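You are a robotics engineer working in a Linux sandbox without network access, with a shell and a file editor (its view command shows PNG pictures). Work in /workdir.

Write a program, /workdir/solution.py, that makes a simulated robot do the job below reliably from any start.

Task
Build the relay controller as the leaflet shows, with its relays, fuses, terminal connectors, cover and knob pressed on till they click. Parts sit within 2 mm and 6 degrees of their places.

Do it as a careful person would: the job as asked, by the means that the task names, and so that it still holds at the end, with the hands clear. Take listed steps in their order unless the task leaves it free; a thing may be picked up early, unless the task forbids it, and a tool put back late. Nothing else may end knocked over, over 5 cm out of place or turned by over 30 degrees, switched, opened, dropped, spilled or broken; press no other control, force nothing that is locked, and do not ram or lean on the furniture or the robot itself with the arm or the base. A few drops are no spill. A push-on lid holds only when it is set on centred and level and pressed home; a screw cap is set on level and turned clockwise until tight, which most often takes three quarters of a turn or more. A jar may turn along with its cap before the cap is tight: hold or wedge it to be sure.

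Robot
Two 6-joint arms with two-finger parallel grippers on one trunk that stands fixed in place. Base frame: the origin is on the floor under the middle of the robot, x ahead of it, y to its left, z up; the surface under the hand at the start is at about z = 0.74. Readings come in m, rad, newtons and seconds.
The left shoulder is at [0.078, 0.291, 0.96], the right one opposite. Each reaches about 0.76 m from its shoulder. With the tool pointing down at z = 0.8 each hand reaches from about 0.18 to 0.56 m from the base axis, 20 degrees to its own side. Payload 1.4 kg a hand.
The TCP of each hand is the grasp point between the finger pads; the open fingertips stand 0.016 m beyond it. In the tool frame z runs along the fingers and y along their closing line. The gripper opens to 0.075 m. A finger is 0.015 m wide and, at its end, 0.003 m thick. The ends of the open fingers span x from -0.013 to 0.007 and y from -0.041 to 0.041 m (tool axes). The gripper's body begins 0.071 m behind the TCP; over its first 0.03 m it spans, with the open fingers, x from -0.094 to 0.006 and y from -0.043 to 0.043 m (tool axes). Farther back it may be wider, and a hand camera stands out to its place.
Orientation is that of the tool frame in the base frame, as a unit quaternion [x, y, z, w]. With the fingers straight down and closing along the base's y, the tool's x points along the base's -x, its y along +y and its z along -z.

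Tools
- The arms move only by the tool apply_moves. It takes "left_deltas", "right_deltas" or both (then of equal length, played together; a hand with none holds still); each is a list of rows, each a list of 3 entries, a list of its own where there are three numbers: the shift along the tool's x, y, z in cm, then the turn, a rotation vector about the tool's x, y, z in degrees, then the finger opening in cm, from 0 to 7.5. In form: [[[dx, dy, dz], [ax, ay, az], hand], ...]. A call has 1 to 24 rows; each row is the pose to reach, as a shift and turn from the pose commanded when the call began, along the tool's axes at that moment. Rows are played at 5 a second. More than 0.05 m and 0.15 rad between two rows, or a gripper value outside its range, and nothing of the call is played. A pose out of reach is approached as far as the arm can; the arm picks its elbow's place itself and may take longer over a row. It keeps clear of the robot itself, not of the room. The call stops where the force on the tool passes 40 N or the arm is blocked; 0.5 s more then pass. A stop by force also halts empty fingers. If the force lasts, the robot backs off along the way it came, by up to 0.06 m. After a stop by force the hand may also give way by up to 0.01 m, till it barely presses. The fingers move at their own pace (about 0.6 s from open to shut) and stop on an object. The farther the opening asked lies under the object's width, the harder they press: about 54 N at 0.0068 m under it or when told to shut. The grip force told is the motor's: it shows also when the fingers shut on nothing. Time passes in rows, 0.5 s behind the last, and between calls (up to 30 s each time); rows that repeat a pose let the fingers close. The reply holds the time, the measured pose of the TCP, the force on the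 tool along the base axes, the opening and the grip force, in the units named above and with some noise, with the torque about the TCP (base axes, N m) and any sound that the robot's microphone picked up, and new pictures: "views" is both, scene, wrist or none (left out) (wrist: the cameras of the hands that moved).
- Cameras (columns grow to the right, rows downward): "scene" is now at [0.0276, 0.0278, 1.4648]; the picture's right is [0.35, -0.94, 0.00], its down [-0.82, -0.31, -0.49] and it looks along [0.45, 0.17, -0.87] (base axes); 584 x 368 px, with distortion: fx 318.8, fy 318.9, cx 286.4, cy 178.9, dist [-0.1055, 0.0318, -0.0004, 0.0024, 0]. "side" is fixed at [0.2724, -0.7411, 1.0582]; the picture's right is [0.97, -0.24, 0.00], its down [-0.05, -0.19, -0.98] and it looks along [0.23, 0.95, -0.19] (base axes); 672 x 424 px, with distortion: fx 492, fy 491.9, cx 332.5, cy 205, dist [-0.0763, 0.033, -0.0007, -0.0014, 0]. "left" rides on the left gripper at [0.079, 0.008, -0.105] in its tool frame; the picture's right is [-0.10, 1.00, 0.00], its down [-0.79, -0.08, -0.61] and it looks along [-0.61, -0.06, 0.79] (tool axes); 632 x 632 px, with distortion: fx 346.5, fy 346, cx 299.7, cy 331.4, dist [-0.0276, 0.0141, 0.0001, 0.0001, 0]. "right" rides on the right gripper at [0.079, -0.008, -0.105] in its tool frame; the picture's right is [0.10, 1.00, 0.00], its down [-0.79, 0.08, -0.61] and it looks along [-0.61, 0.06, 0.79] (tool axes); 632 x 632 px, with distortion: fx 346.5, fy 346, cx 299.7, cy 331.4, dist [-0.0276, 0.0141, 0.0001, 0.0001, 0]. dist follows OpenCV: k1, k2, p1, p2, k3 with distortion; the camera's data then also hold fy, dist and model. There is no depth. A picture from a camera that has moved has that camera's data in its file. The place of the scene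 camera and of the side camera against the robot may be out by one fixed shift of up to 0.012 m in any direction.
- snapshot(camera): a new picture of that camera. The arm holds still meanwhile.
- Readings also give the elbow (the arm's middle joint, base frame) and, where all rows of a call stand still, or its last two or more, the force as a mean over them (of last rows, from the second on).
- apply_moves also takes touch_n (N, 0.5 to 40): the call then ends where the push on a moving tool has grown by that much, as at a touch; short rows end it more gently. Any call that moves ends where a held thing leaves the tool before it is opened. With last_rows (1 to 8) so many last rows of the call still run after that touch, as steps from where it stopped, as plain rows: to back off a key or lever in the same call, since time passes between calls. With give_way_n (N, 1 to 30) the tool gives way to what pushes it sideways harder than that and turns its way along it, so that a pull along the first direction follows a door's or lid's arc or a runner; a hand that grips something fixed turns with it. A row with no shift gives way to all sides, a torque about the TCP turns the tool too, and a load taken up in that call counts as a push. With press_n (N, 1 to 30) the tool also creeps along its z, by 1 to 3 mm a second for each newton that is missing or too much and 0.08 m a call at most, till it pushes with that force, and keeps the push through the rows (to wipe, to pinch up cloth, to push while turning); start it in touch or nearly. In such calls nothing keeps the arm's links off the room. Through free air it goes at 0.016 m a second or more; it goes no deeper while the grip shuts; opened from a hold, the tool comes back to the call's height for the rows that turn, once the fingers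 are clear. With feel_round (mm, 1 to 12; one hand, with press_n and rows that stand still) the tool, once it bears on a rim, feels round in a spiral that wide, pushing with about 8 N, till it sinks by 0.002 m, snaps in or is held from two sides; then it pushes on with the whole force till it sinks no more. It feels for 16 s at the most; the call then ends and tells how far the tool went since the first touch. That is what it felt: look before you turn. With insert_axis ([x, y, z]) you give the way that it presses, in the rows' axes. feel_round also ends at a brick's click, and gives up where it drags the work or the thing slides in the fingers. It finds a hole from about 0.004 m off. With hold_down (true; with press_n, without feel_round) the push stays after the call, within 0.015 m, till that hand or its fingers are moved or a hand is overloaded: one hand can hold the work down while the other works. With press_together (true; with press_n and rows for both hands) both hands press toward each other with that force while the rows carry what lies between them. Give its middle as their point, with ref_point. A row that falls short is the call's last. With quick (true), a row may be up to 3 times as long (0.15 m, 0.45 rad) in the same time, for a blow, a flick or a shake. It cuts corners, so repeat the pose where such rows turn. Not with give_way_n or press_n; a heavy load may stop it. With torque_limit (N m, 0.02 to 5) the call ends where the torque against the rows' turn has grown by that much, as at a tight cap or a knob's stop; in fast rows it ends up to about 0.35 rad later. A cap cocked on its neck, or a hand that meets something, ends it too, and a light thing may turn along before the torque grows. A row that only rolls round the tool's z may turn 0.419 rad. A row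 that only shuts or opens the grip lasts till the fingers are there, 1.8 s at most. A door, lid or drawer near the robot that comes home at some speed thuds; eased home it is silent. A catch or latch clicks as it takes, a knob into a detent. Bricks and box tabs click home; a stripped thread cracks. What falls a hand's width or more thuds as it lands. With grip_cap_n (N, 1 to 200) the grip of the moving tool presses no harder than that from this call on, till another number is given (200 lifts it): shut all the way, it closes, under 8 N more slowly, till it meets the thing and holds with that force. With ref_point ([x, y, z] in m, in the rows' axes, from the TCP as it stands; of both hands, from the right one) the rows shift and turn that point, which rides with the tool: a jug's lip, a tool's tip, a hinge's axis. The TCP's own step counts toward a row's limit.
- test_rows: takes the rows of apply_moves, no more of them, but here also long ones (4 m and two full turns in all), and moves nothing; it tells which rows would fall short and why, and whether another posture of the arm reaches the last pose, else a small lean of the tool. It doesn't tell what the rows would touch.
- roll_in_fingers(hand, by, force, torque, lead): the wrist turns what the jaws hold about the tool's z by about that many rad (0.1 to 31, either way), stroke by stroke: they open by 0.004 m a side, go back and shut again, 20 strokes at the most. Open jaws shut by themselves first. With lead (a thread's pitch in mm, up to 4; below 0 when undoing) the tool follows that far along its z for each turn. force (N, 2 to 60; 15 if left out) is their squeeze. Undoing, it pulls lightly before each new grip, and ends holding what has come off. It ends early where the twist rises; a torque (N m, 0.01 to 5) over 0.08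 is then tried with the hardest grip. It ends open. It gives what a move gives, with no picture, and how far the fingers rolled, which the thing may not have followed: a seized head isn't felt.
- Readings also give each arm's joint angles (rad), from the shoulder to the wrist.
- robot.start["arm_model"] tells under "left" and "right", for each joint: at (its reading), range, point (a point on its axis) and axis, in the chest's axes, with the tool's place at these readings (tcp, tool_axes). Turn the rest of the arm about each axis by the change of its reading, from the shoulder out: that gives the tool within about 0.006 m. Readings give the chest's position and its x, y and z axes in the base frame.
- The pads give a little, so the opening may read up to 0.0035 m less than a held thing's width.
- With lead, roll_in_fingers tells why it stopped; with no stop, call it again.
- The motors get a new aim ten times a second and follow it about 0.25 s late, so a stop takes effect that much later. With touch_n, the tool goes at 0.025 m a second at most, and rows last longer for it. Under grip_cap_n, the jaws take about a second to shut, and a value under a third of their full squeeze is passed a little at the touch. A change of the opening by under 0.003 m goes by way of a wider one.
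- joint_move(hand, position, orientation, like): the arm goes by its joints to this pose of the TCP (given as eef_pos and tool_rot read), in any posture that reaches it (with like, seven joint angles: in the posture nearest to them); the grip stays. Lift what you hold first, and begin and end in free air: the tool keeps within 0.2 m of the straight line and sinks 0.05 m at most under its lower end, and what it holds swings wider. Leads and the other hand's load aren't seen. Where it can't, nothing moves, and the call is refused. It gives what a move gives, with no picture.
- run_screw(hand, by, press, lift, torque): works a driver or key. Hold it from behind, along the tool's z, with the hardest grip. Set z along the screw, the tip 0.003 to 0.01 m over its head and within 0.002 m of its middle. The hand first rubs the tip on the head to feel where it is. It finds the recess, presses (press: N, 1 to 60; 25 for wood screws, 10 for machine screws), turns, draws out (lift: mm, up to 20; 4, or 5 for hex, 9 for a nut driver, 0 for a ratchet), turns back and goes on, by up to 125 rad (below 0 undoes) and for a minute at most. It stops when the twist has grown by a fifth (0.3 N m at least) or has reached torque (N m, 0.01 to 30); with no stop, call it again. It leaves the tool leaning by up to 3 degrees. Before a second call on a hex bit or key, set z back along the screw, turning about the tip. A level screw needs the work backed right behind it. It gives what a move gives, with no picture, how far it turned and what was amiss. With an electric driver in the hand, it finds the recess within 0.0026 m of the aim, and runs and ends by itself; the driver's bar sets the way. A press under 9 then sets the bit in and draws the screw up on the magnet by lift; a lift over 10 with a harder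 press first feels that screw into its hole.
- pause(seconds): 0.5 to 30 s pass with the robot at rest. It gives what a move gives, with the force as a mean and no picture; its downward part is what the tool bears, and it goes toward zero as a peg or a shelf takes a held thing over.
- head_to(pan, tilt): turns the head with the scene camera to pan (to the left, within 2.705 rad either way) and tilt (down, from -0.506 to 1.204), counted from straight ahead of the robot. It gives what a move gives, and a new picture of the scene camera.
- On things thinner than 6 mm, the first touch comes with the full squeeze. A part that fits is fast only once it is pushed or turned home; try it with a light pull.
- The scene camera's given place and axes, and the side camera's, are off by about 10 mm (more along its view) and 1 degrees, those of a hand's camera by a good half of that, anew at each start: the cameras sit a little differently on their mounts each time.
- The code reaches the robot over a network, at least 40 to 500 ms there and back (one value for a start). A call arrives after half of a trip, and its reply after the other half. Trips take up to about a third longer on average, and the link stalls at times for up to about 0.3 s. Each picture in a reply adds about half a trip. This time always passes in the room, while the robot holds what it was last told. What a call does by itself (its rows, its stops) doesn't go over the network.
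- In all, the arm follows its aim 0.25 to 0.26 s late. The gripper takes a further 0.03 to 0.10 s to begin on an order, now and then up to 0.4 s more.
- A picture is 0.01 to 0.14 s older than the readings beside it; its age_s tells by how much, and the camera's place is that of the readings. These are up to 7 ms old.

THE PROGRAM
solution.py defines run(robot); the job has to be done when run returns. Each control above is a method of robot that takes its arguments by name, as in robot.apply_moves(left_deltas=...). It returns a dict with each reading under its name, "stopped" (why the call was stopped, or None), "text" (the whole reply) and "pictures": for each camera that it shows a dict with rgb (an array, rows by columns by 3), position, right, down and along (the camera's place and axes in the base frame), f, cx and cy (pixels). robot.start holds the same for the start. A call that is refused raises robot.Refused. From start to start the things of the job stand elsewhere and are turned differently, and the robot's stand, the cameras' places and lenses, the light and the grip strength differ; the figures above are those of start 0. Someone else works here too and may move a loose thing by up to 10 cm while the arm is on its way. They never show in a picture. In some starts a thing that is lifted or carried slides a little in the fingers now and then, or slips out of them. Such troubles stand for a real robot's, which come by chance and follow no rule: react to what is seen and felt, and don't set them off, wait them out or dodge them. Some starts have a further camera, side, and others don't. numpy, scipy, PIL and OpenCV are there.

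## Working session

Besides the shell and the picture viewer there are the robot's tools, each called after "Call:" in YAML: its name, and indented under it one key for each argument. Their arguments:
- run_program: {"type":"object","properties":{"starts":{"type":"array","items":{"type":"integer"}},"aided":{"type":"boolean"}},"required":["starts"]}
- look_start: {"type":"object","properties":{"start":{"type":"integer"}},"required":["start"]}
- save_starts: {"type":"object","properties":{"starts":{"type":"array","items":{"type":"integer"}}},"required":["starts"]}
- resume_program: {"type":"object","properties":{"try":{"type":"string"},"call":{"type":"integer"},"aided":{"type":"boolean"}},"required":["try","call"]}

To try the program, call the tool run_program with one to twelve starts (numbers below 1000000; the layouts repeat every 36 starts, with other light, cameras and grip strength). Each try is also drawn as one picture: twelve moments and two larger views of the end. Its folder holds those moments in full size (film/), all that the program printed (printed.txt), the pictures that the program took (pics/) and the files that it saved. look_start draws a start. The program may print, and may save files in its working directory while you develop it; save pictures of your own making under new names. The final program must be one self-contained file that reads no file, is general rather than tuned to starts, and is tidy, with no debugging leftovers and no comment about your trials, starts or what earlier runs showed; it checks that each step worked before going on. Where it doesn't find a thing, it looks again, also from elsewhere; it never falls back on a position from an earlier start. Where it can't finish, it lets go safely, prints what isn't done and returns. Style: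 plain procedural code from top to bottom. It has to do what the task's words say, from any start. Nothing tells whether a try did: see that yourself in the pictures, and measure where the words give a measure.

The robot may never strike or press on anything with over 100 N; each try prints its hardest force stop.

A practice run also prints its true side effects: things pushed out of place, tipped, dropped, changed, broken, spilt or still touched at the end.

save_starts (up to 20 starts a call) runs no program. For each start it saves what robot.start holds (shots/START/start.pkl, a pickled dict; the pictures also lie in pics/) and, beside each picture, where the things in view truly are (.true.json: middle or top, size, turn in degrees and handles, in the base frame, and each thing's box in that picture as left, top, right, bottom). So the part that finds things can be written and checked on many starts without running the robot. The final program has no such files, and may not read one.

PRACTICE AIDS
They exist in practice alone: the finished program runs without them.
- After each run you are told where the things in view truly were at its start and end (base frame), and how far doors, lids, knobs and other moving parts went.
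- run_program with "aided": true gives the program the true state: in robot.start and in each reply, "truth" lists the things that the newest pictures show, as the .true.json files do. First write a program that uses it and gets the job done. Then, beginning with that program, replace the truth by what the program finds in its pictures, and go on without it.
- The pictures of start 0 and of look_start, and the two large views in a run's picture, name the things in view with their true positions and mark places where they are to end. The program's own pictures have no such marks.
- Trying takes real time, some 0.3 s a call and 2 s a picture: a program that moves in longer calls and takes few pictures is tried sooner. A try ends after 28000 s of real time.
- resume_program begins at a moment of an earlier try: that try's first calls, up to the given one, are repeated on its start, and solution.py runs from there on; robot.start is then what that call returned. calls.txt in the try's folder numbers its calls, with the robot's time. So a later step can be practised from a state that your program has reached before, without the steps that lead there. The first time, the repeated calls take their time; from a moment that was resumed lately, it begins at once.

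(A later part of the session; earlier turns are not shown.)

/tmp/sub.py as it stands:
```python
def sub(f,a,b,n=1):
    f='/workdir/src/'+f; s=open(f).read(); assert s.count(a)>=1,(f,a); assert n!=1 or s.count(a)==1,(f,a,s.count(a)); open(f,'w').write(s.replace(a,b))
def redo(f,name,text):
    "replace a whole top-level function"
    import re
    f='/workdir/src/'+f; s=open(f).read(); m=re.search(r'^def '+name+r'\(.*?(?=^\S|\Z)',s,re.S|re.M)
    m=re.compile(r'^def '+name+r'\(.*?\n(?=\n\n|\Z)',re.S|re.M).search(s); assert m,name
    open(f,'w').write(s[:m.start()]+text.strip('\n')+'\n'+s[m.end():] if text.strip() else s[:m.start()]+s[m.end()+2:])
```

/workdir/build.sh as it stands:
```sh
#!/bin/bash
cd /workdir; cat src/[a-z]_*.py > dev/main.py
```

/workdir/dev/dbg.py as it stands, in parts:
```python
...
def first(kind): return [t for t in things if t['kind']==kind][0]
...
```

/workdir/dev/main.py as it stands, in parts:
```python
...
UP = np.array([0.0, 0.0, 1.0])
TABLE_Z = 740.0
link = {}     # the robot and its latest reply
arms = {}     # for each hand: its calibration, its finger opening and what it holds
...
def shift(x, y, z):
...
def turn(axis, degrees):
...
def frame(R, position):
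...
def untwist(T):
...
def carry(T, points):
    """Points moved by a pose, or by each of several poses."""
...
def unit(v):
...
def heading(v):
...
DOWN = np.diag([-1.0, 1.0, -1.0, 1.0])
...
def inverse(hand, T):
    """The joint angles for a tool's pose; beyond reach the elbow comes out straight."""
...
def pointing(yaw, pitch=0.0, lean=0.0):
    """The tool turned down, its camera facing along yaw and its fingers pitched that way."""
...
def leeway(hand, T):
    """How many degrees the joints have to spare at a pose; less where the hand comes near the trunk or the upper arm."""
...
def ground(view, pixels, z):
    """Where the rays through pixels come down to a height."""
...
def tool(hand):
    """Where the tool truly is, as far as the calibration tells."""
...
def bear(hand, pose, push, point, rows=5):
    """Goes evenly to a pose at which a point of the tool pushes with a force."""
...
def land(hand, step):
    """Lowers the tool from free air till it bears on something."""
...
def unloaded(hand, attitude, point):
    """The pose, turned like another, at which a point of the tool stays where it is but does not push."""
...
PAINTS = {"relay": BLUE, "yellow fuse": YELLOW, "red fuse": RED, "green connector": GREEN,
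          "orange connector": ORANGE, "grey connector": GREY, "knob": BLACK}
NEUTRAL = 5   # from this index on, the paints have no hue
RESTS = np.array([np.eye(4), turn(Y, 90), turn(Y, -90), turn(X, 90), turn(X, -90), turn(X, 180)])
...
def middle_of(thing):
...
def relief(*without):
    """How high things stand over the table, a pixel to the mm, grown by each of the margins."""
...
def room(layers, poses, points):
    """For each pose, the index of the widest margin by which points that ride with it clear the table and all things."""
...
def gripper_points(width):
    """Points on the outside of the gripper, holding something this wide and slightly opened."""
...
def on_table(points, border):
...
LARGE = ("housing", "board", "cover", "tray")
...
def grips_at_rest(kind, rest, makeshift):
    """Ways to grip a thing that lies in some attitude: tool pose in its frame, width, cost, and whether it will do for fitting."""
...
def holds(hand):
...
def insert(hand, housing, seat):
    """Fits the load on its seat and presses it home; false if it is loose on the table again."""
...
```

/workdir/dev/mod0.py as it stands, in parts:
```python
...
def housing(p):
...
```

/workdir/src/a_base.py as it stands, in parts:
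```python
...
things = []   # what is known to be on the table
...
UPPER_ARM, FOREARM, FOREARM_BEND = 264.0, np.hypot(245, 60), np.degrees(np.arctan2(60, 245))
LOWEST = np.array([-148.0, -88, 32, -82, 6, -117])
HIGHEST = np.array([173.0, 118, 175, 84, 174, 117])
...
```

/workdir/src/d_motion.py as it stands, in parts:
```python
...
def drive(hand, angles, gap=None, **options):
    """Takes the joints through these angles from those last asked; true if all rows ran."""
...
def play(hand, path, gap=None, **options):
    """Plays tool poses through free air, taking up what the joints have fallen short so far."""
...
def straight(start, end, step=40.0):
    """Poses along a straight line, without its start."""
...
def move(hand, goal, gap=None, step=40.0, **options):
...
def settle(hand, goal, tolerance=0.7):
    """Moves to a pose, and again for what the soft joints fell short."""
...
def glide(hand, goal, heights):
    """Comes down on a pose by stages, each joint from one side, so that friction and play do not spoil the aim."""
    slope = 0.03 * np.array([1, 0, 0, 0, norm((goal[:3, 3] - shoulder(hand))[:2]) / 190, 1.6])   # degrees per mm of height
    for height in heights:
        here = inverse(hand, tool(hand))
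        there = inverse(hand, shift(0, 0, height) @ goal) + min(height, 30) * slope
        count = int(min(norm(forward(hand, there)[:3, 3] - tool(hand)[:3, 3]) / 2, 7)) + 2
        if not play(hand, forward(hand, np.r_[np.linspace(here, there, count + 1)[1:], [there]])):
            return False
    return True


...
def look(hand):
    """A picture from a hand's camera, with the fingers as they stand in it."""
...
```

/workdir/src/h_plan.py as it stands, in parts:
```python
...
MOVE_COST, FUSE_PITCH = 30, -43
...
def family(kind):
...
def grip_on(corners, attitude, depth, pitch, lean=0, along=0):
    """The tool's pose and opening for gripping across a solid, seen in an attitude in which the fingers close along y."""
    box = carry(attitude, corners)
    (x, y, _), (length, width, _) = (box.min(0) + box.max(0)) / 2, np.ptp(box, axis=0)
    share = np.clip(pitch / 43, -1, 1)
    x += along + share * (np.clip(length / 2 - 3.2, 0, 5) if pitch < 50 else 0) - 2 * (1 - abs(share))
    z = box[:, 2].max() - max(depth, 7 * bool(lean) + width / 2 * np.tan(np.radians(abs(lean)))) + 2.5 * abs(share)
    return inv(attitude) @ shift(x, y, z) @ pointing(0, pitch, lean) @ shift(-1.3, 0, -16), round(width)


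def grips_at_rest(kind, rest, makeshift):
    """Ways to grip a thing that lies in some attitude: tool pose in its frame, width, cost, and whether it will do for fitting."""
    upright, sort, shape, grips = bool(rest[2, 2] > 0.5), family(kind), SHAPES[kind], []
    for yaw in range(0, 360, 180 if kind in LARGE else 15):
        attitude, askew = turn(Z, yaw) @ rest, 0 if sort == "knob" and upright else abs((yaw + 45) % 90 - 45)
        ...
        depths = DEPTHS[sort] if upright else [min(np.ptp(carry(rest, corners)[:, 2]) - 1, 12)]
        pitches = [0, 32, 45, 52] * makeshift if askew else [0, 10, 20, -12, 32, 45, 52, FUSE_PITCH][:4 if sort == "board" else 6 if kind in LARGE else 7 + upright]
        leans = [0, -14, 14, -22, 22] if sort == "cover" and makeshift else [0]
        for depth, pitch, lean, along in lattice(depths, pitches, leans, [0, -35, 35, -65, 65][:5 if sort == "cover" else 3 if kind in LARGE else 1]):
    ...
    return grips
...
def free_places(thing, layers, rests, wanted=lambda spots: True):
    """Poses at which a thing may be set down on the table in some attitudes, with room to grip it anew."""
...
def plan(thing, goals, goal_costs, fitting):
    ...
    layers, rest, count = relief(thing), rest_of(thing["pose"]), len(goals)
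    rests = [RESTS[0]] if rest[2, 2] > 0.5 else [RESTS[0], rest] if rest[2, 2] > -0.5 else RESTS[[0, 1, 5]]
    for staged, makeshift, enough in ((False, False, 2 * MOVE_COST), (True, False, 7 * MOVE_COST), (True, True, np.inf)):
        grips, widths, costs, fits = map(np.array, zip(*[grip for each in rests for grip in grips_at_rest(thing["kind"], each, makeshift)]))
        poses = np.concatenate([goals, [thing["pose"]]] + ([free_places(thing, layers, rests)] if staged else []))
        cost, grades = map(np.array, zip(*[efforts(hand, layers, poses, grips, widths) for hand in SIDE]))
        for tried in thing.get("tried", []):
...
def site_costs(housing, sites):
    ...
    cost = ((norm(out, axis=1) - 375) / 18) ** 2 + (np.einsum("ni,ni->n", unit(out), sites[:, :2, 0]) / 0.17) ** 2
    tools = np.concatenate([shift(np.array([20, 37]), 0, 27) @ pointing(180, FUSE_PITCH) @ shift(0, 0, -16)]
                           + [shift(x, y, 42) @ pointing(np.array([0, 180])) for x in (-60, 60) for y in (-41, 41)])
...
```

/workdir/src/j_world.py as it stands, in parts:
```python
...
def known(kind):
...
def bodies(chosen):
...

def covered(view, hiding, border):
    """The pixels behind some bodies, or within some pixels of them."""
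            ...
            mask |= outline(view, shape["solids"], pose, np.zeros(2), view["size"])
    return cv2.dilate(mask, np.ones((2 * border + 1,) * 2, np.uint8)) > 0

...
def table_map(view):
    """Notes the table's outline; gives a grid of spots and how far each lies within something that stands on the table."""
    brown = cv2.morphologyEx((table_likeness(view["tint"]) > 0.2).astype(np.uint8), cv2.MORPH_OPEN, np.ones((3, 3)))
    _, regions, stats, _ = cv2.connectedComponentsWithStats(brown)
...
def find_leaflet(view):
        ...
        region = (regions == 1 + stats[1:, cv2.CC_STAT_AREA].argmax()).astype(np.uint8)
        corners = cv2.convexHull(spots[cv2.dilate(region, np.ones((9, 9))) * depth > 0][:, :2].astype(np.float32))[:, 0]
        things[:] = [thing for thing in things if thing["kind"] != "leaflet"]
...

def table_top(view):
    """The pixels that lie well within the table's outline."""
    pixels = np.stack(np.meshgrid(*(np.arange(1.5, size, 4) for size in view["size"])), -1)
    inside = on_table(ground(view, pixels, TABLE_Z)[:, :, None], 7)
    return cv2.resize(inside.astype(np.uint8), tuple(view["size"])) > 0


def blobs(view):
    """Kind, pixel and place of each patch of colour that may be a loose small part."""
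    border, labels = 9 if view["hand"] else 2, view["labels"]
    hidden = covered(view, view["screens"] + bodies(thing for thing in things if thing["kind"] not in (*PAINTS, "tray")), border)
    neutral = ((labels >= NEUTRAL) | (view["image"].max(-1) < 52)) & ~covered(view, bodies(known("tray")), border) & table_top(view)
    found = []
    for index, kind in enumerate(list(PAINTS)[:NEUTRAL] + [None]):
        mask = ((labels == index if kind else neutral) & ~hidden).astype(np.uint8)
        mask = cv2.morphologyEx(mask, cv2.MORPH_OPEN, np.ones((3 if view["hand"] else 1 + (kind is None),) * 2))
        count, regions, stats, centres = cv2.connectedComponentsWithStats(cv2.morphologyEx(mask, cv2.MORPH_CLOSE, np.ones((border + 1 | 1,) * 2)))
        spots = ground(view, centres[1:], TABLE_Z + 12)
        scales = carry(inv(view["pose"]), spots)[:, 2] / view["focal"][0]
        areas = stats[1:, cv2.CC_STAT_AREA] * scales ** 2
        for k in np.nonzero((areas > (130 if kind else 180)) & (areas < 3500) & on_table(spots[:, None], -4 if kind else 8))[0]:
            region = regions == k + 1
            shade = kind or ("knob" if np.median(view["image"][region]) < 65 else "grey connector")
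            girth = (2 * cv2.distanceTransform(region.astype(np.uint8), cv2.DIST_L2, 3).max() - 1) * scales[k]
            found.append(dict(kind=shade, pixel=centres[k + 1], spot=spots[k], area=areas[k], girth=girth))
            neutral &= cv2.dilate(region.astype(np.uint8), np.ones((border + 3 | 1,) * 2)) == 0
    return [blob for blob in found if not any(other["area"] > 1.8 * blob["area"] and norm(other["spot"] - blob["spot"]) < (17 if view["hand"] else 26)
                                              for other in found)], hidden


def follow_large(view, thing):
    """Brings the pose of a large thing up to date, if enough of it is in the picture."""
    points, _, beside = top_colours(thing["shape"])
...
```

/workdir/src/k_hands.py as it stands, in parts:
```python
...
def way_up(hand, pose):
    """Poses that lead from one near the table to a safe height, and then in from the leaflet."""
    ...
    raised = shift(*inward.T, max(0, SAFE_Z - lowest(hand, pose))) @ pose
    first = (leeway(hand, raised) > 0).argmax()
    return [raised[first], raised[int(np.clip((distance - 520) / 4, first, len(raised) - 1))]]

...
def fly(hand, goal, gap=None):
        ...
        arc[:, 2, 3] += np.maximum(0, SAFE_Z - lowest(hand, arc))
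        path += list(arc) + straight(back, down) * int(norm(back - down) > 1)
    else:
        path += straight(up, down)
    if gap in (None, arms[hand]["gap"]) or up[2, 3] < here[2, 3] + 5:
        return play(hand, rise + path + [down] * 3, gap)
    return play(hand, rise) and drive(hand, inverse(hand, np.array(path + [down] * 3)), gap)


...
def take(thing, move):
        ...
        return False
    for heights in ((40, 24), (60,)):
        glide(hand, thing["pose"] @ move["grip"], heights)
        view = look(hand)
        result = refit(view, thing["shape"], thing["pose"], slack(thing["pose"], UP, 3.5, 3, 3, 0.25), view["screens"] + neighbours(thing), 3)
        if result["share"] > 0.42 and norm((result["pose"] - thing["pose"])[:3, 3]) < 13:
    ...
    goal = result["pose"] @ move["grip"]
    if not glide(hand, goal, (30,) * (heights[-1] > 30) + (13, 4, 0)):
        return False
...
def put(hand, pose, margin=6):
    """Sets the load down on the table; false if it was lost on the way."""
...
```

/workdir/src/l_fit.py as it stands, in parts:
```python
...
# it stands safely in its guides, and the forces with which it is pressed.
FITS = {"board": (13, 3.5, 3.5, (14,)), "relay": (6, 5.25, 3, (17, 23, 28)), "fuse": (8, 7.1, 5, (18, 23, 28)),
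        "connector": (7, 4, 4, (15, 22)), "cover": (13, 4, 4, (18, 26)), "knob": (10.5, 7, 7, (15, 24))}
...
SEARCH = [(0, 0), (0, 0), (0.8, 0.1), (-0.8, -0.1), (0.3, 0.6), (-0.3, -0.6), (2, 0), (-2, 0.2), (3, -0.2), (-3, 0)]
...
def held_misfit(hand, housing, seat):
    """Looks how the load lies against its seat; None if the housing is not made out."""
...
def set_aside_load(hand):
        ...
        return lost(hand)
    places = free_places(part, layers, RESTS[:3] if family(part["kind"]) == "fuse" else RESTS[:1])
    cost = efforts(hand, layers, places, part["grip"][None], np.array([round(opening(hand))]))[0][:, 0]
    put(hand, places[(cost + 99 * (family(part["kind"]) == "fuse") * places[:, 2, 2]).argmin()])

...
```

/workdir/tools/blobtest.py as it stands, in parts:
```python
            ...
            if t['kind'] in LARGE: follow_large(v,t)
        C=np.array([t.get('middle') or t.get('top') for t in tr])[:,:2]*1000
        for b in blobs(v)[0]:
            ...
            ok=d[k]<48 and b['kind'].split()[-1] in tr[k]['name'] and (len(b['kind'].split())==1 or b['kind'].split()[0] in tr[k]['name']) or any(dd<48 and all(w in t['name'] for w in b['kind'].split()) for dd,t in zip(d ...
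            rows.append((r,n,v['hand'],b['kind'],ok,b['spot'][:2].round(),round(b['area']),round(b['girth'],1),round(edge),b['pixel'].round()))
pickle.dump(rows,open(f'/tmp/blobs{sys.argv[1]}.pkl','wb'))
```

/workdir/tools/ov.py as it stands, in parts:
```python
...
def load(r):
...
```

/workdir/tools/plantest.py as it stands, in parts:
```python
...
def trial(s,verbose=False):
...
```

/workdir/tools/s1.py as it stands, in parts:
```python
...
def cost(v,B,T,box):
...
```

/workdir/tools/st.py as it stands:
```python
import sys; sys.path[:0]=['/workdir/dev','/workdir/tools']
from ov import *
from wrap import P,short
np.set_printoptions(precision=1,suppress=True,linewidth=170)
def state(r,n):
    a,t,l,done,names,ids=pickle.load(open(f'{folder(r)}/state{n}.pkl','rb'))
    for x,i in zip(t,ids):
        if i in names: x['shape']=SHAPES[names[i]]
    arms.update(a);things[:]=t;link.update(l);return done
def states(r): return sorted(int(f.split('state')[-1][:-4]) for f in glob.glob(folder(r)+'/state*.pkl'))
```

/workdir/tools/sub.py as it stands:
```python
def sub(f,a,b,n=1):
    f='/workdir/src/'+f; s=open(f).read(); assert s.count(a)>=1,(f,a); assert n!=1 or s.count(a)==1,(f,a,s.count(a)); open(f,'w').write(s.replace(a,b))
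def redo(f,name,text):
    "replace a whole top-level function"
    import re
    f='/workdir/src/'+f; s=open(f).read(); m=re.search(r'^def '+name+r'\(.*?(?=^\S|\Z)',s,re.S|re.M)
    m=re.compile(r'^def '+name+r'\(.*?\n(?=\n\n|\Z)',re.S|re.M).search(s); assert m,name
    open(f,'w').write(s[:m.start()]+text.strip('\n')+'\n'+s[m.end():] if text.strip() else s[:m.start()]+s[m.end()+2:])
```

```bash
cd /workdir && export OMP_NUM_THREADS=1 && sed -i "s/t.get('middle') or t.get('top')/t['centre']/" tools/blobtest.py && (python tools/blobtest.py 032_start{144,148,151,154} & python tools/blobtest.py 032_start{163,171,175}; wait); python - <<'E'
import pickle,glob,numpy as np
R=sum([pickle.load(open(f,'rb')) for f in glob.glob('/tmp/blobs032*.pkl')],[])
print(len(R),sum(r[4] for r in R))
for h in(0,1):
    g=[r for r in R if r[4] and bool(r[2])==h];print('true girth',h,np.percentile([r[7] for r in g],[0,1,5,50]),'edge',sorted(r[8] for r in g)[:8])
    g=[r for r in R if not r[4] and bool(r[2])==h];print('false',len(g),'edge<30:',sorted(round(r[7]) for r in g if r[8]<30))
for r in R:
    if not r[4] and (r[8]>=30 or r[7]>7): print(r[0][-3:],*r[1:4],*r[5:])
E
```

```text
790 666
true girth 0 [ 6.8   6.9   7.46 15.6 ] edge [9, 24, 26, 27, 27, 27, 27, 27]
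false 4 edge<30: []
true girth 1 [ 3.8   9.5  12.76 20.  ] edge [0, 10, 16, 21, 24, 25, 25, 25]
false 120 edge<30: [2, 2, 2, 2, 2, 2, 2, 2, 2, 2, 2, 2, 2, 2, 2, 2, 2, 2, 2, 2, 2, 2, 2, 2, 2, 3, 3, 3, 3, 3, 3, 3, 3, 3, 3, 3, 3, 3, 3, 3, 3, 3, 4, 4, 4, 4, 4, 4, 4, 4, 4, 4, 5, 5, 5, 5, 5, 5, 5, 5, 5, 5, 5, 6, 6, 6, 6, 6, 6, 6, 6, 7, 7, 43]
163 282 right grey connector [ 567. -190.] 991 29.9 218 [432.  45.]
163 346 left knob [452.  89.] 969 26.6 115 [ 94. 311.]
171 401 left grey connector [313. 302.] 645 7.9 110 [290. 162.]
171 401 left grey connector [371. 394.] 295 5.1 165 [415. 225.]
171 403 left grey connector [311. 245.] 297 5.5 108 [274. 124.]
171 405 None grey connector [307. 235.] 233 2.3 105 [164. 284.]
171 407 left grey connector [313. 298.] 701 7.0 109 [289. 165.]
171 407 left grey connector [368. 394.] 200 3.7 162 [419. 227.]
171 409 left grey connector [311. 243.] 276 5.1 108 [275. 118.]
171 411 None grey connector [307. 235.] 239 2.3 105 [164. 284.]
171 413 left grey connector [313. 299.] 666 7.0 109 [291. 163.]
171 413 left grey connector [368. 394.] 201 4.3 162 [420. 224.]
171 415 left grey connector [310. 243.] 277 5.5 108 [274. 121.]
171 417 None grey connector [307. 235.] 239 2.3 105 [164. 284.]
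175 42 None orange connector [289. 315.] 328 4.8 106 [192. 252.]
175 280 right grey connector [692. 733.] 211 5.6 95 [624. 434.]
175 280 right grey connector [743. 736.] 299 9.4 91 [595. 437.]
175 566 left grey connector [406.  60.] 216 11.6 220 [179.  26.]
175 598 right grey connector [721. 740.] 676 10.1 87 [610. 508.]
175 619 right grey connector [761. 732.] 921 15.1 95 [614. 522.]
144 161 left knob [ 427. -406.] 208 11.0 134 [ 72. 439.]
144 194 left knob [900. 356.] 199 11.7 83 [525. 415.]
144 262 left knob [ 644. -132.] 183 10.4 334 [525. 415.]
144 377 left knob [673. 569.] 193 11.1 113 [524. 415.]
144 420 left knob [676. 569.] 193 11.2 112 [525. 415.]
144 466 left knob [570. 630.] 192 10.9 53 [524. 415.]
144 488 left knob [572. 632.] 183 10.1 51 [524. 415.]
148 67 left green connector [531. 530.] 2985 41.0 230 [609. 154.]
148 67 left orange connector [593. 564.] 276 14.3 263 [605. 229.]
148 137 left knob [ 536. -336.] 245 12.2 58 [ 94. 459.]
148 171 left knob [ 743. -117.] 345 14.9 223 [545. 429.]
148 253 left knob [ 740. -116.] 328 14.3 226 [546. 428.]
148 314 left knob [ 478. -326.] 314 13.8 67 [ 94. 460.]
148 384 left grey connector [491.  47.] 305 12.6 203 [155.  38.]
148 441 left knob [ 650. -220.] 267 12.5 177 [ 93. 460.]
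148 485 right grey connector [501.  32.] 261 12.0 213 [608.  77.]
148 485 right grey connector [ 912. -230.] 1813 8.3 50 [ 96. 258.]
148 485 right grey connector [917.  -0.] 985 10.1 53 [266. 295.]
148 485 right grey connector [803. 712.] 1517 13.8 108 [604. 347.]
148 511 left knob [ 550. -321.] 322 13.8 73 [ 93. 460.]
148 545 right grey connector [ 493. -169.] 460 14.1 210 [548.  49.]
148 557 right grey connector [ 491. -175.] 352 13.9 208 [600. 110.]
148 581 left knob [ 731. -118.] 326 14.2 235 [545. 429.]
148 583 left knob [ 771. -126.] 334 14.3 195 [545. 429.]
148 666 left knob [739.  41.] 330 14.3 232 [546. 428.]
148 728 left knob [ 785. -351.] 375 12.2 49 [ 95. 458.]
148 782 left knob [ 649. -251.] 327 13.9 146 [ 93. 460.]
151 731 left relay [354. 506.] 1375 29.7 152 [290. 242.]
154 73 right grey connector [355. 206.] 188 14.7 165 [19. 28.]
154 366 left knob [215. 411.] 2244 42.8 24 [106.  57.]
154 377 right grey connector [ 403. -214.] 391 12.5 214 [391.  47.]
```

```bash
cd /workdir && export OMP_NUM_THREADS=1 && python - <<'E'
import sys;sys.path.insert(0,'tools')
from sub import *
redo('j_world.py','table_top','''
def table_top(view):
    """The pixels that lie well within the table's outline, and those too far off for a hand's camera."""
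    spots = ground(view, np.stack(np.meshgrid(*(np.arange(1.5, size, 4) for size in view["size"])), -1), TABLE_Z)
    masks = on_table(spots[:, :, None], 7), norm(spots - view["pose"][:3, 3], axis=-1) > (520 if view["hand"] else np.inf)
    return [cv2.resize(mask.astype(np.uint8), tuple(view["size"])) > 0 for mask in masks]
''')
redo('j_world.py','blobs','''
def blobs(view):
    """Kind, pixel and place of each patch of colour that may be a loose small part, and the pixels that tell nothing."""
    border, opened, least_girth = (9, 3, 8) if view["hand"] else (2, 1, 5)
    labels, (table, far), found = view["labels"], table_top(view), []
    large = bodies(thing for thing in things if thing["kind"] not in (*PAINTS, "tray"))
    hidden = covered(view, large, border) | covered(view, view["screens"], 24) | far
    neutral = ((labels >= NEUTRAL) | (view["image"].max(-1) < 52)) & ~covered(view, bodies(known("tray")), border) & table
    for index, kind in enumerate(list(PAINTS)[:NEUTRAL] + [None]):
        mask = ((labels == index if kind else neutral) & ~hidden).astype(np.uint8)
        mask = cv2.morphologyEx(mask, cv2.MORPH_OPEN, square(max(opened, 2 * (kind is None))))
        count, regions, stats, centres = cv2.connectedComponentsWithStats(cv2.morphologyEx(mask, cv2.MORPH_CLOSE, square(border | 1)))
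        spots = ground(view, centres[1:], TABLE_Z + 12)
        scales = carry(inv(view["pose"]), spots)[:, 2] / view["focal"][0]
        areas = stats[1:, cv2.CC_STAT_AREA] * scales ** 2
        for k in np.nonzero((areas > (130 if kind else 180)) & (areas < 3500) & on_table(spots[:, None], -4 if kind else 8))[0]:
            region = (regions == k + 1).astype(np.uint8)
            if (2 * cv2.distanceTransform(region, cv2.DIST_L2, 3).max() - 1) * scales[k] > least_girth:
                shade = kind or ("knob" if np.median(view["image"][region > 0]) < 65 else "grey connector")
                found.append(dict(kind=shade, pixel=centres[k + 1], spot=spots[k], area=areas[k]))
            neutral &= cv2.dilate(region, square(border + 3 | 1)) == 0
    near = 17 if view["hand"] else 26
    return [blob for blob in found if not any(other["area"] > 1.8 * blob["area"] and norm(other["spot"] - blob["spot"]) < near
                                              for other in found)], hidden
''')
sub('j_world.py','def covered(view','def square(size):\n    return np.ones((size, size), np.uint8)\n\n\ndef covered(view')
sub('j_world.py','np.ones((2 * border + 1,) * 2, np.uint8)','square(2 * border + 1)')
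sub('j_world.py','np.ones((3, 3))','square(3)')
sub('j_world.py','np.ones((9, 9))','square(9)')
E
./build.sh; sed -i "s/round(b\['girth'\],1)/99/" tools/blobtest.py;  (python tools/blobtest.py 032_start{144,148,151,154} & python tools/blobtest.py 032_start{163,171,175}; wait); python - <<'E'
import pickle,glob,numpy as np
R=sum([pickle.load(open(f,'rb')) for f in glob.glob('/tmp/blobs032*.pkl')],[])
print(len(R),sum(r[4] for r in R))
for r in R:
    if not r[4]: print(r[0][-3:],*r[1:4],*r[5:7],*r[8:])
E
```

```text
597 584
163 282 right grey connector [ 567. -190.] 989 218 [432.  45.]
163 346 left knob [451.  89.] 906 113 [ 93. 310.]
175 566 left grey connector [406.  60.] 215 220 [179.  26.]
148 67 left green connector [532. 531.] 2474 230 [610. 155.]
148 67 left orange connector [593. 564.] 276 263 [605. 229.]
148 384 left grey connector [491.  47.] 305 203 [155.  38.]
148 485 right grey connector [501.  32.] 260 213 [608.  77.]
148 545 right grey connector [ 493. -169.] 460 210 [548.  49.]
148 557 right grey connector [ 491. -175.] 352 208 [600. 110.]
151 731 left relay [354. 506.] 1298 152 [290. 242.]
154 73 right grey connector [355. 206.] 187 165 [19. 28.]
154 366 left knob [215. 411.] 2243 24 [106.  57.]
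154 377 right grey connector [ 403. -214.] 390 214 [391.  47.]
```

```bash
cd /workdir && export OMP_NUM_THREADS=1 && python - <<'E'
import sys;sys.path.insert(0,'tools')
from sub import *
# staging attitudes
sub('h_plan.py','''    rests = [RESTS[0]] if rest[2, 2] > 0.5 else [RESTS[0], rest] if rest[2, 2] > -0.5 else RESTS[[0, 1, 5]]
''','''    rests = [RESTS[0]] if rest[2, 2] > 0.5 else [RESTS[0], rest] if rest[2, 2] > -0.5 else RESTS[[0, 1, 5]]
    stable = rests
    if family(thing["kind"]) == "fuse":
        rests, stable = np.unique([rest, *RESTS[:3]], axis=0), RESTS[1:3]
''')
sub('h_plan.py','[free_places(thing, layers, rests)] if staged','[free_places(thing, layers, stable)] if staged')
sub('l_fit.py','RESTS[:3] if family(part["kind"]) == "fuse" else RESTS[:1])','RESTS[1:3] if family(part["kind"]) == "fuse" else RESTS[:1])')
sub('l_fit.py','''    put(hand, places[(cost + 99 * (family(part["kind"]) == "fuse") * places[:, 2, 2]).argmin()])''','''    put(hand, places[cost.argmin()])''')
# far reach
sub('d_motion.py','''    for height in heights:
        here''','''    for height in [h for h in heights if h <= 25 or leeway(hand, shift(0, 0, h) @ goal) > 0]:
        here''')
sub('k_hands.py','''        path += list(arc) + straight(back, down) * int(norm(back - down) > 1)
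    else:
        path += straight(up, down)
    if gap in (None, arms[hand]["gap"]) or up[2, 3] < here[2, 3] + 5:
        return play(hand, rise + path + [down] * 3, gap)
    return play(hand, rise) and drive(hand, inverse(hand, np.array(path + [down] * 3)), gap)
''','''        path += list(arc) + [back] * 3
    else:
        path += straight(up, down) + [down] * 3
    if gap in (None, arms[hand]["gap"]) or up[2, 3] < here[2, 3] + 5:
        arrived = play(hand, rise + path, gap)
    else:
        arrived = play(hand, rise) and drive(hand, inverse(hand, np.array(path)), gap)
    return arrived and (path[-1] is down or norm(back - down) < 1 or move(hand, down))
''')
sub('k_hands.py','''    first = (leeway(hand, raised) > 0).argmax()
    return [raised[first], raised[int(np.clip((distance - 520) / 4, first, len(raised) - 1))]]''','''    first, easy = ((leeway(hand, raised) > spare).argmax() for spare in (1, 6))
    return [raised[first], raised[int(np.clip((distance - 520) / 4, max(first, easy * (easy < 10)), len(raised) - 1))]]''')
sub('k_hands.py','''    for heights in ((40, 24), (60,)):
        glide(hand, thing["pose"] @ move["grip"], heights)
        view = look(hand)
''','''    for near in (True, False):
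        if near:
            glide(hand, thing["pose"] @ move["grip"], (40, 24))
        else:
            settle(hand, way_up(hand, thing["pose"] @ move["grip"])[0], 8)
        view = look(hand)
''')
sub('k_hands.py','(30,) * (heights[-1] > 30) + (13, 4, 0)','(13, 4, 0) if near else (40, 24, 13, 4, 0)')
# pressing
sub('l_fit.py','"relay": (6, 5.25, 3, (17, 23, 28)), "fuse": (8, 7.1, 5, (18, 23, 28))','"relay": (6, 5.25, 4.2, (17, 23, 28)), "fuse": (8, 7.1, 6.2, (18, 22))')
E
sed -n '/^def press/,/^def seated_lift/p' src/l_fit.py >/dev/null; for s in 144 148 151 154 163 171 175; do python tools/lg.py 032_start$s | grep -o "mount [a-z ]*:\|ENG.*" | sed 's/ \.[0-9][0-9](/(/g' | grep -v "^mount" | cut -c1-260 | grep "z[56]\.[0-9])" | head -5; done
```

```text
ENG135(2.2,1.4,-0°,z6.0)(1.3,1.0,-1°,z6.0)(0.7,-0.3,-0°,z5.2) PRE151 HEARD: SNAP [0.1 0.5 17.8] .84 lift=-0.52
ENG175(0.9,-0.0,0°,z6.0)(0.6,-0.1,-0°,z3.9) PRE185 HEARD: SNAP [-1.  0. 16.1] .87 lift=0.05
ENG207(0.8,0.0,-0°,z6.0)(0.5,0.0,-1°,z4.7) PRE219 HEARD: SNAP [1. -0.6 17.4] .87 lift=0.22
ENG242(0.1,0.1,-0°,z6.0)(0.3,0.1,0°,z4.3) PRE253 HEARD: SNAP [0.6 0.6 17.5] .78 lift=0.22
ENG150(-0.3,-0.2,-0°,z6.0)(-0.2,0.1,-0°,z4.2) PRE162 HEARD: SNAP [0.5 -0.2 17.5] .84 lift=-0.47
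ENG185(-0.8,-0.8,-0°,z6.0)(-0.1,0.1,-0°,z5.8)(0.7,-0.1,-0°,z5.0) PRE200 HEARD: SNAP [-1.3 0.1 17.2] .82 lift=0.49
ENG267(-0.6,0.5,-0°,z6.0)(-0.3,-0.1,-0°,z5.8)(0.4,-0.0,-0°,z5.0) PRE282 HEARD: SNAP [0.6 0.5 16.6] .75 lift=0.32
ENG327(-0.8,1.3,-0°,z6.0)(0.6,-0.0,0°,z4.8) PRE338 HEARD: SNAP [-0.8 0.5 17.3] .76 lift=0.40
ENG364(0.0,-1.0,0°,z8.0)(0.1,0.0,-0°,z6.0) PRE375 HEARD: SNAP [0.8 1.3 19.8] .81 lift=0.44
ENG161(0.0,-0.1,-0°,z6.0)(-0.0,0.0,-0°,z4.3) PRE173 HEARD: SNAP [-1.6 1. 18.4] .85 lift=0.21
ENG196(-1.9,-0.5,-0°,z6.0)(0.5,0.1,-0°,z4.8) PRE207 HEARD: SNAP [0.2 0. 17. ] .83 lift=0.06
ENG250(-1.3,0.3,-0°,z6.0)(0.6,-0.1,-0°,z4.8) PRE262 HEARD: SNAP [-1.4 -0.2 15.7] .77 lift=0.12
ENG307(-1.5,0.5,-0°,z6.0)(0.0,0.1,0°,z5.5)(0.2,-0.0,0°,z4.9) PRE322 HEARD: SNAP [1.9 0.2 16.3] .76 lift=0.21
ENG344(-4.3,-0.2,-0°,z8.0)(0.2,-0.3,0°,z5.9) PRE357 HEARD: SNAP [0.5 -1.4 18.8] .75 lift=1.48
ENG88(-0.1,-0.7,-0°,z6.3)(0.2,-0.3,0°,z2.5) PRE101(0.1,-0.3,0°,z0.7) .77 lift=0.53
ENG151(1.1,0.1,-0°,z6.0)(0.4,0.1,-0°,z4.3) PRE162 HEARD: SNAP [-0.8 0.7 16.3] .77 lift=0.90
ENG209(-1.5,-0.8,-0°,z6.0)(0.5,0.0,-0°,z4.8) PRE221 HEARD: SNAP [-0.2 -0.8 16.9] .77 lift=0.35
ENG270(-2.0,-0.5,-0°,z6.0)(0.4,-0.1,-0°,z4.7) PRE282 HEARD: SNAP [-0.7 -0.3 17.1] .74 lift=0.53
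ENG329(-1.5,-1.3,0°,z6.0)(-0.2,-0.1,-0°,z5.7)(0.4,-0.1,-0°,z4.9) PRE344 HEARD: SNAP [1.2 -0.3 17.2] .73 lift=0.43
ENG144(0.2,-0.3,-1°,z6.0)(0.1,-0.3,-0°,z4.9) PRE157 HEARD: SNAP [-0.7 -0.1 18.3] .81 lift=-0.65
ENG201(-1.7,2.0,-0°,z6.0)(1.0,0.0,-0°,z4.7) PRE212 HEARD: SNAP [1.2 0.9 16.2] .79 lift=0.84
ENG256(-2.0,-0.9,-0°,z6.0)(0.1,0.2,-0°,z5.5)(0.3,0.1,-0°,z5.0) PRE271 HEARD: SNAP [0.8 -0.4 17.2] .76 lift=1.11
ENG319(-1.5,2.2,-1°,z6.0)(-0.1,0.0,0°,z5.6)(0.5,0.0,0°,z4.9) PRE333 HEARD: SNAP [-0.2 -1.3 17.7] .76 lift=1.10
ENG114(2.2,0.9,-1°,z6.0)(1.0,0.0,-0°,z5.5)(0.7,0.1,-0°,z5.1) PRE129 HEARD: SNAP [0.  0.4 18.2] .82 lift=1.71
ENG151(-0.2,0.3,-0°,z6.0)(-0.2,0.3,-0°,z4.7) PRE163 HEARD: SNAP [-0.2 -0.1 19.3] .88 lift=0.11
ENG185(2.7,-1.3,-0°,z6.0)(0.4,0.1,-0°,z4.6) PRE196 HEARD: SNAP [0.1 -1.2 15.7] .79 lift=1.04
ENG239(-1.2,1.5,-0°,z6.0)(0.2,0.2,0°,z4.7) PRE251 HEARD: SNAP [0.  0. 17.1] .83 lift=0.56
ENG327(0.5,0.6,-0°,z8.0)(0.4,0.4,0°,z6.8) PRE340(0.3,0.4,-0°,z5.6) ✗345(0.8,0.6,-0°,z8.0)(0.8,0.6,0°,z8.2)(0.8,0.6,0°,z8.3)(0.8,0.6,-0°,z8.4)(0.8,0.6,0°,z8.6)(0.8,0.6,0°,z8.6)(0.8,0.6,0°,z8.6)(0.9,0.6,0°,z8.8)(0.8,0.6,0°,z8.6) ✗378 APP379 .75 .16 .19 ✗385 SET_
ENG82(-1.6,-0.9,0°,z13.6)(0.4,7.3,-0°,z7.5)(-0.1,4.4,-2°,z7.6)(-0.5,-8.7,-0°,z6.9) ✗100 APP101 .68 .73 ENG106(-1.8,-1.0,-0°,z13.1)(-1.1,0.2,0°,z12.0)(0.1,0.3,-0°,z0.2) PRE123(0.2,0.3,-0°,z0.2) .76 lift=0.07
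ENG147(0.3,-0.1,-0°,z6.0)(0.2,-0.0,0°,z4.7) PRE160 HEARD: SNAP [-1.7 0. 17.1] .81 lift=-0.43
ENG203(-0.7,-0.7,-0°,z6.0)(0.4,0.2,-0°,z4.6) PRE215 HEARD: SNAP [0.6 -0.5 16.5] .80 lift=0.12
ENG259(-1.7,-2.3,-0°,z6.0)(0.2,0.2,-0°,z4.8) PRE270 HEARD: SNAP [1.1 0.1 15.1] .75 lift=0.12
ENG317(-1.7,-0.1,-0°,z6.0)(0.3,0.1,-0°,z5.1) PRE329 HEARD: SNAP [-0.4 -0.9 16.2] .75 lift=0.12
```

```bash
cd /workdir && for k in board cover knob connector; do echo $k; for s in 030 031_start{108,112,115,118,127,137,139,142} 032_start{144,148,151,154,163,171,175}; do python tools/lg.py $s | grep "mount [a-z ]*$k:" | grep -o "ENG.*" | sed 's/ \.[0-9][0-9](/(/g; s/ENG[0-9]*/E/g; s/HEARD: SNAP \[[^]]*\]/S/; s/-0°/0°/g; s/PRE[0-9]*/P/' | cut -c1-150 ; done | tail -15; done
```

```text
board
E(0.8,0.4,1°,z11.4)(-0.4,-0.1,0°,z1.0) .88 lift=0.05
E(3.1,-1.7,0°,z13.2)(0.1,-0.0,0°,z1.8) P(0.1,0.1,0°,z1.2) .84 lift=0.06
E(0.3,0.3,0°,z9.7)(0.1,0.3,0°,z1.0) P(-0.0,0.3,0°,z0.9) .75 lift=0.57
E(-1.0,-0.0,0°,z12.8)(-0.3,0.3,0°,z0.2) P(-0.3,0.3,0°,z0.1) .85 lift=0.76
E(-0.2,0.2,0°,z9.8)(0.1,0.3,0°,z1.0) P(0.2,0.2,0°,z0.5) .78 lift=0.54
E(-1.9,1.0,0°,z13.9)(0.1,0.3,0°,z1.9) P(-0.1,0.2,0°,z0.8) .62 lift=0.54
E(-1.7,0.3,0°,z11.4)(-1.1,0.0,0°,z10.8)(5.6,0.4,0°,z7.2)(None) ✗104 APP105 .67 .68 E(-0.3,1.5,0°,z8.7)(-0.3,0.3,0°,z0.4) P(-0.3,0.3,0°,z0.5) .80 lift=
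E(0.7,0.8,0°,z7.5)(0.4,0.3,0°,z0.7) P(0.4,0.3,0°,z0.3) .90 lift=0.16
E(-0.9,-1.2,0°,z13.6)(0.9,6.6,0°,z7.1)(0.8,6.4,-1°,z7.2)(0.6,6.2,-1°,z7.2)(0.2,6.1,-1°,z7.2)(0.5,5.5,-1°,z7.0)(0.4,0.0,0°,z2.5) P(0.5,0.1,0°,z0.2) .75
E(None) ✗112 APP113 .56 .88 E(-0.3,-0.3,0°,z0.9) P(-0.2,-0.3,0°,z0.5) .83 lift=0.16
E(-0.1,0.0,0°,z0.6) P(-0.1,0.1,0°,z0.3) .84 lift=0.44
E(-0.1,-0.7,0°,z6.3)(0.2,-0.3,0°,z2.5) P(0.1,-0.3,0°,z0.7) .77 lift=0.53
E(-0.2,0.3,0°,z1.3) P(0.1,0.2,0°,z-0.0) .78 lift=0.14
E(-0.0,-0.2,0°,z0.2) P(-0.0,-0.2,0°,z0.1) .70 lift=-0.05
E(-1.6,-0.9,0°,z13.6)(0.4,7.3,0°,z7.5)(-0.1,4.4,-2°,z7.6)(-0.5,-8.7,0°,z6.9) ✗100 APP101 .68 .73 E(-1.8,-1.0,0°,z13.1)(-1.1,0.2,0°,z12.0)(0.1,0.3,0°,z
cover
E(0.4,-0.1,0°,z9.7) S(0.6,0.3,0°,z0.7) .64 lift=0.77
E(-0.3,-0.0,0°,z1.7) P S .82 lift=0.73
E(-0.5,0.2,0°,z4.7) S .76 lift=0.83
E(1.1,-1.0,0°,z5.5) S .61 lift=0.67
knob
E(1.6,1.4,0°,z10.6) S(-0.4,-0.3,0°,z-0.4) .83 lift=0.02
E(-0.2,-0.3,0°,z0.3) P S .88 lift=0.70
E(-0.6,-0.0,0°,z1.3) P S .69 lift=-0.10
E S .66 lift=0.21
connector
E(-1.5,-0.0,0°,z-0.8) P S .78 lift=-0.02
E(0.1,-0.5,0°,z0.3) P S .77 lift=0.08
E(-0.2,-1.3,0°,z0.1) P S .77 lift=0.31
E(-0.6,1.3,0°,z5.5) S .78 lift=0.23
E S .82 lift=0.48
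E(-1.9,1.0,-1°,z4.0) S .74 lift=0.17
E(-0.2,-0.4,0°,z0.2) P S .78 lift=0.03
E(-0.8,-0.1,0°,z-0.2) P S .64 lift=0.96
E(-0.8,0.1,0°,z-0.2) P S .82 lift=0.84
E S .69 lift=0.53
E S .72 lift=0.21
E S .73 lift=0.43
E(-1.2,-2.8,0°,z5.9) S .64 lift=0.13
E(-2.5,-1.3,0°,z6.1) S .68 lift=1.09
E S .75 lift=0.43
```

```bash
cd /workdir && export OMP_NUM_THREADS=1 && python - <<'E'
import sys;sys.path.insert(0,'tools')
from sub import *
redo('l_fit.py','press','''
def press(hand, housing, seat, aim, below):
    """Presses the load down; true if it clicks or sinks below some height over its seat."""
    part, clicks = arms[hand]["load"], link["clicks"]
    point = inv(part["grip"])[:3, 3]
    for force in FITS[family(part["kind"])][3]:
        if not bear(hand, aim, -force * UP, point, 6) or link["clicks"] > clicks:
            break
    bear(hand, aim, -8 * UP, point, 3)
    seen = None if link["clicks"] > clicks else held_misfit(hand, housing, seat)
    return link["clicks"] > clicks or (seen is not None and seen[2] < below)


def hover(hand, housing, seat):
    """Brings the load just over its seat, a large one exactly so; gives the tool's pose, or None if it was stopped."""
    part = arms[hand]["load"]
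    pose = housing["pose"] @ shift(0, 0, FITS[family(part["kind"])][0] + 2) @ seat @ part["grip"]
    for heights in ((19, 9, 3, 0), (9, 3, 0), (9, 3, 0)):
        if not glide(hand, pose, heights):
            return None
        seen = held_misfit(hand, housing, seat) if part["kind"] in LARGE else None
        if seen is None or not 0.7 < norm(seen[0]) < 8:
            break
        pose = shift(*(pose[:3, 3] - housing["pose"][:3, :3] @ seen[0])) @ turn(Z, -seen[1]) @ frame(pose[:3, :3], 0)
    return pose
''')
redo('l_fit.py','engage','''
def engage(hand, housing, seat):
    """Lands the load on its seat, slides it lightly till it enters and presses it down; true if it went in."""
    part, clicks = arms[hand]["load"], link["clicks"]
    touch, ready, safe, _ = FITS[family(part["kind"])]
    point, along, part["misjudged"] = inv(part["grip"])[:3, 3], (seat @ part["grip"])[:3, 1], None
    attitude, push = hover(hand, housing, seat), 0.6 if part["kind"] in LARGE else 1.4
    if attitude is None:
        return False
    land(hand, 3)
    before, wanted, unmoved = None, None, 0
    for step in SEARCH + [None]:
        seen = held_misfit(hand, housing, seat) if holds(hand) and link["clicks"] == clicks else None
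        if seen is None or norm(seen[0]) > 8 or seen[2] > touch + 8:
            return link["clicks"] > clicks
        offset, yaw, lift = seen
        if before is not None:
            push = np.clip(push + np.clip((1 + (wanted - offset) @ unit(wanted - before)) / 6, -0.35, 0.3), 0.3, 2.4)
            unmoved = unmoved + 1 if norm(offset - before) < 0.3 and norm(offset) < 2 else 0
        attitude = turn(Z, heading((tool(hand) @ inv(attitude))[:2, 0]) - yaw) @ attitude
        rest, before = unloaded(hand, attitude, point), None
        if (lift < ready and norm(offset) < 3.5) or unmoved == 3:
            if press(hand, housing, seat, shift(0, 0, -lift) @ rest, max(safe, lift - 0.7) if unmoved >= 3 else safe):
                return True
            rest = unloaded(hand, attitude, point)
        if step is not None:
            before, wanted = offset, step[0] * np.cross(along, UP) + step[1] * along
            way = housing["pose"][:3, :3] @ (wanted - offset)
            bear(hand, rest, -UP, point, 2)
            bear(hand, shift(*way) @ rest, push * unit(way) - UP, point, 6)
            bear(hand, shift(*(way - 3 * UP)) @ rest, -7 * UP, point, 3)
    return unmoved > 5   # only its guides hold a part so fast
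''')
E
./build.sh; (timeout 500 python tools/plantest.py 0 4 19 33 7 18 & timeout 500 python tools/plantest.py 34 10 29 12 16 28; wait)
```

```text
0 20 3s site 76 160226 CLEAR
34 23 4s site 6 150151
10 21 3s site 23 41 CLEAR
4 21 6s site 27 150093 rel:l32[154]l47l0 FAIL green connector at [708. -29.] z1 yaw-45 lee0 ''
29 21 5s site 12 62 FAIL yellow fuse at [443. -98.] z1 yaw180 lee64 ''
19 22 5s site 12 160083 cov:l38Ll0
12 23 4s site 12 150117
33 25 5s site 45 150125 CLEAR
16 21 6s site 37 inf FAIL red fuse at [ 415. -219.] z0 yaw-77 lee60 ''
7 27 6s site 8 150074 rel:r0!l47l0
28 27 5s site 8 150040
18 24 5s site 26 92
```

```bash
cd /workdir && export OMP_NUM_THREADS=1 && python - <<'E'
import sys;sys.path.insert(0,'tools')
from sub import *
sub('h_plan.py','if pitch < 50 else 0)','if pitch < 50 else 52 - pitch)')
sub('h_plan.py','''        pitches = [0, 32, 45, 52] * makeshift if askew else [0, 10, 20, -12, 32, 45, 52, FUSE_PITCH][:4 if sort == "board" else 6 if kind in LARGE else 7 + upright]
''','''        pitches = [0, 32, 45, 52] * makeshift if askew else [0, 10, 20, -12] + [32, 45] * (sort != "board")
        if kind not in LARGE:
            pitches += [55] * makeshift + ([] if askew else [52] + [FUSE_PITCH] * upright)
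''')
sub('h_plan.py','< -0.6\n','< -0.55\n')
sub('a_base.py','-88, 32, -82','-88, 31, -82')
E
./build.sh; python tools/plantest.py 4; python - <<'E'
import sys; sys.path[:0]=['/workdir/dev','/workdir/tools']
import lay
for s in(16,29,10,31):
    for t in lay.things(s):
        if 'fuse' in t['name'] or 'tray' in t['name']: print(s,t)
E
```

```text
4 23 6s site 27 150093 hou:l10 boa:l0 rel:l0 rel:l45l0 rel:l32[154]l47l0 rel:l0 yel:r0l47 red:l32l47 gre:l0 gre:r55!l0 gre:r20l0 gre:l0 ora:l0 cov:l0 kno:l32l0
16 {'name': 'red blade fuse', 'centre': [0.411, -0.201, 0.744], 'size': [0.009, 0.029, 0.029], 'yaw': -167.0, 'tilt': 90, 'foot_top_z': [0.74, 0.749]}
16 {'name': 'white parts tray', 'centre': [0.444, -0.037, 0.746], 'size': [0.21, 0.18, 0.013], 'yaw': -97.0, 'tilt': 0, 'foot_top_z': [0.74, 0.753], 'box': [-35, 257, 158, 391]}
16 {'name': 'yellow blade fuse', 'centre': [0.494, 0.228, 0.744], 'size': [0.009, 0.029, 0.029], 'yaw': -137.0, 'tilt': 90, 'foot_top_z': [0.74, 0.749], 'box': [268, 323, 300, 350]}
29 {'name': 'red blade fuse', 'centre': [0.541, -0.052, 0.744], 'size': [0.009, 0.029, 0.029], 'yaw': -142.0, 'tilt': 90, 'foot_top_z': [0.74, 0.749], 'box': [155, 350, 178, 370]}
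29 {'name': 'white parts tray', 'centre': [0.43, -0.2, 0.746], 'size': [0.21, 0.18, 0.013], 'yaw': -90.0, 'tilt': 0, 'foot_top_z': [0.74, 0.753], 'box': [-35, 218, 136, 360]}
29 {'name': 'yellow blade fuse', 'centre': [0.443, -0.098, 0.761], 'size': [0.009, 0.029, 0.029], 'yaw': 180.0, 'tilt': 0, 'foot_top_z': [0.746, 0.775], 'box': [89, 303, 123, 320]}
10 {'name': 'red blade fuse', 'centre': [0.482, 0.008, 0.749], 'size': [0.009, 0.029, 0.029], 'yaw': -174.0, 'tilt': 109, 'foot_top_z': [0.74, 0.758], 'box': [212, 321, 229, 338]}
10 {'name': 'white parts tray', 'centre': [0.38, -0.1, 0.746], 'size': [0.21, 0.18, 0.013], 'yaw': -90.0, 'tilt': 0, 'foot_top_z': [0.74, 0.753], 'box': [-35, 147, 205, 331]}
10 {'name': 'yellow blade fuse', 'centre': [0.504, -0.226, 0.744], 'size': [0.009, 0.029, 0.029], 'yaw': 128.0, 'tilt': 90, 'foot_top_z': [0.74, 0.749], 'box': [17, 334, 51, 359]}
31 {'name': 'red blade fuse', 'centre': [0.473, -0.039, 0.749], 'size': [0.009, 0.029, 0.029], 'yaw': 163.0, 'tilt': 110, 'foot_top_z': [0.74, 0.758], 'box': [6, 308, 42, 328]}
31 {'name': 'white parts tray', 'centre': [0.368, -0.034, 0.746], 'size': [0.21, 0.18, 0.013], 'yaw': -95.0, 'tilt': 0, 'foot_top_z': [0.74, 0.753], 'box': [-35, 124, 105, 309]}
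31 {'name': 'yellow blade fuse', 'centre': [0.286, 0.319, 0.744], 'size': [0.009, 0.029, 0.029], 'yaw': 29.0, 'tilt': 90, 'foot_top_z': [0.74, 0.749], 'box': [289, 58, 337, 119]}
```

```bash
cd /workdir && export OMP_NUM_THREADS=1 && cat > /tmp/t.py <<'E'
import sys;sys.path[:0]=['/workdir/dev','/workdir/tools']
import plantest as T
from plantest import *
import main as M
orig=T.plan
def pl(t,goals,gc,f):
    p=orig(t,goals,gc,f)
    if p is None:
        L=relief(t);print(t['kind'],first('housing')['pose'][:2,3],heading(first('housing')['pose'][:2,0]))
        for g,w,c,f in grips_at_rest(t['kind'],RESTS[0],False):
            if f:
                for s in goals: X_=s@g;print('  ',untwist(inv(DOWN)@g)[3:].round(),inverse('left',X_).round(),leeway('left',X_).round(),room(L,X_[None],gripper_points(w)))
        print([(x['kind'],middle_of(x)[:2].round().tolist()) for x in things])
    return p
T.plan=pl;trial(16)
E
python /tmp/t.py
```

```text
red fuse [355.7 652.4] 140.0
   [0. 0. 0.] [-60.  54.  72.  55.  90.  80.] 29.0 [2]
   [0. 0. 0.] [-49.  52.  75.  53.  90. -89.] 28.0 [0]
   [ 0. 43.  0.] [-73.  80.  38.  81.  51.  60.] -3.0 [3]
   [ 0. 43.  0.] [-35.  69.  61.  63. 131. -70.] 20.0 [0]
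   [  0.   0. 180.] [-49.  52.  75.  53.  90. -89.] 28.0 [0]
   [  0.   0. 180.] [-60.  54.  72.  55.  90.  80.] 29.0 [2]
   [-66.   0. 167.] [-35.  69.  61.  63. 131. -70.] 20.0 [0]
   [-66.   0. 167.] [-73.  80.  38.  81.  51.  60.] -3.0 [3]
[('knob', [615.0, 175.0]), ('green connector', [339.0, -208.0]), ('green connector', [615.0, 239.0]), ('green connector', [307.0, 32.0]), ('cover', [598.0, 403.0]), ('housing', [356.0, 652.0]), ('grey connector', [547.0, 192.0]), ('orange connector', [496.0, 149.0]), ('red fuse', [411.0, -201.0]), ('tray', [444.0, -37.0]), ('leaflet', [779.0, 200.0])]
16 21 6s site 37 inf FAIL red fuse at [ 415. -219.] z0 yaw-77 lee60 ''
```

```bash
cd /workdir && export OMP_NUM_THREADS=1 && python - <<'E'
import sys;sys.path.insert(0,'tools')
from sub import *
sub('h_plan.py','pointing(180, FUSE_PITCH)','pointing(0, FUSE_PITCH)')
E
./build.sh; (timeout 560 python tools/plantest.py $(seq 0 17) & timeout 560 python tools/plantest.py $(seq 18 35); wait) | sort -n
```

```text
0 20 4s site 77 160226 CLEAR
1 21 3s site 9 150061
2 21 3s site 37 160030
3 22 4s site 13 150035
4 23 6s site 40 150093 rel:l32[155]l47l0 gre:r55!l0
5 22 3s site 28 102
6 24 5s site 19 160007
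7 27 6s site 10 150074 rel:r0!l47l0
8 22 3s site 24 150087
9 20 3s site 17 150041
10 21 3s site 23 41 CLEAR
11 22 3s site 41 150043 rel:r47!l0
12 23 4s site 12 150117
13 22 4s site 9 150135
14 22 3s site 8 150116
15 23 3s site 77 150118 CLEAR
16 23 5s site 42 inf
17 25 4s site 68 160109 CLEAR
18 24 5s site 26 92
19 22 5s site 12 160083 cov:l38Ll0
20 22 3s site 77 150107 CLEAR
21 23 5s site 73 150153 CLEAR CLEAR yel:r45[164]r0l47 red:l47!
22 22 6s site 17 150042
23 24 4s site 23 150082
24 22 4s site 12 150082
25 21 3s site 10 150126
26 22 3s site 28 160064
27 23 5s site 26 150108
28 27 5s site 9 150040
29 21 5s site 13 150022 FAIL yellow fuse at [443. -98.] z1 yaw180 lee65 ''
30 21 4s site 9 150039
31 22 4s site 10 10026
32 23 4s site 22 150069 cov:l14Ll0
33 25 5s site 47 150125 CLEAR
34 23 4s site 7 150151
35 22 3s site 11 150035 gre:l0!
```

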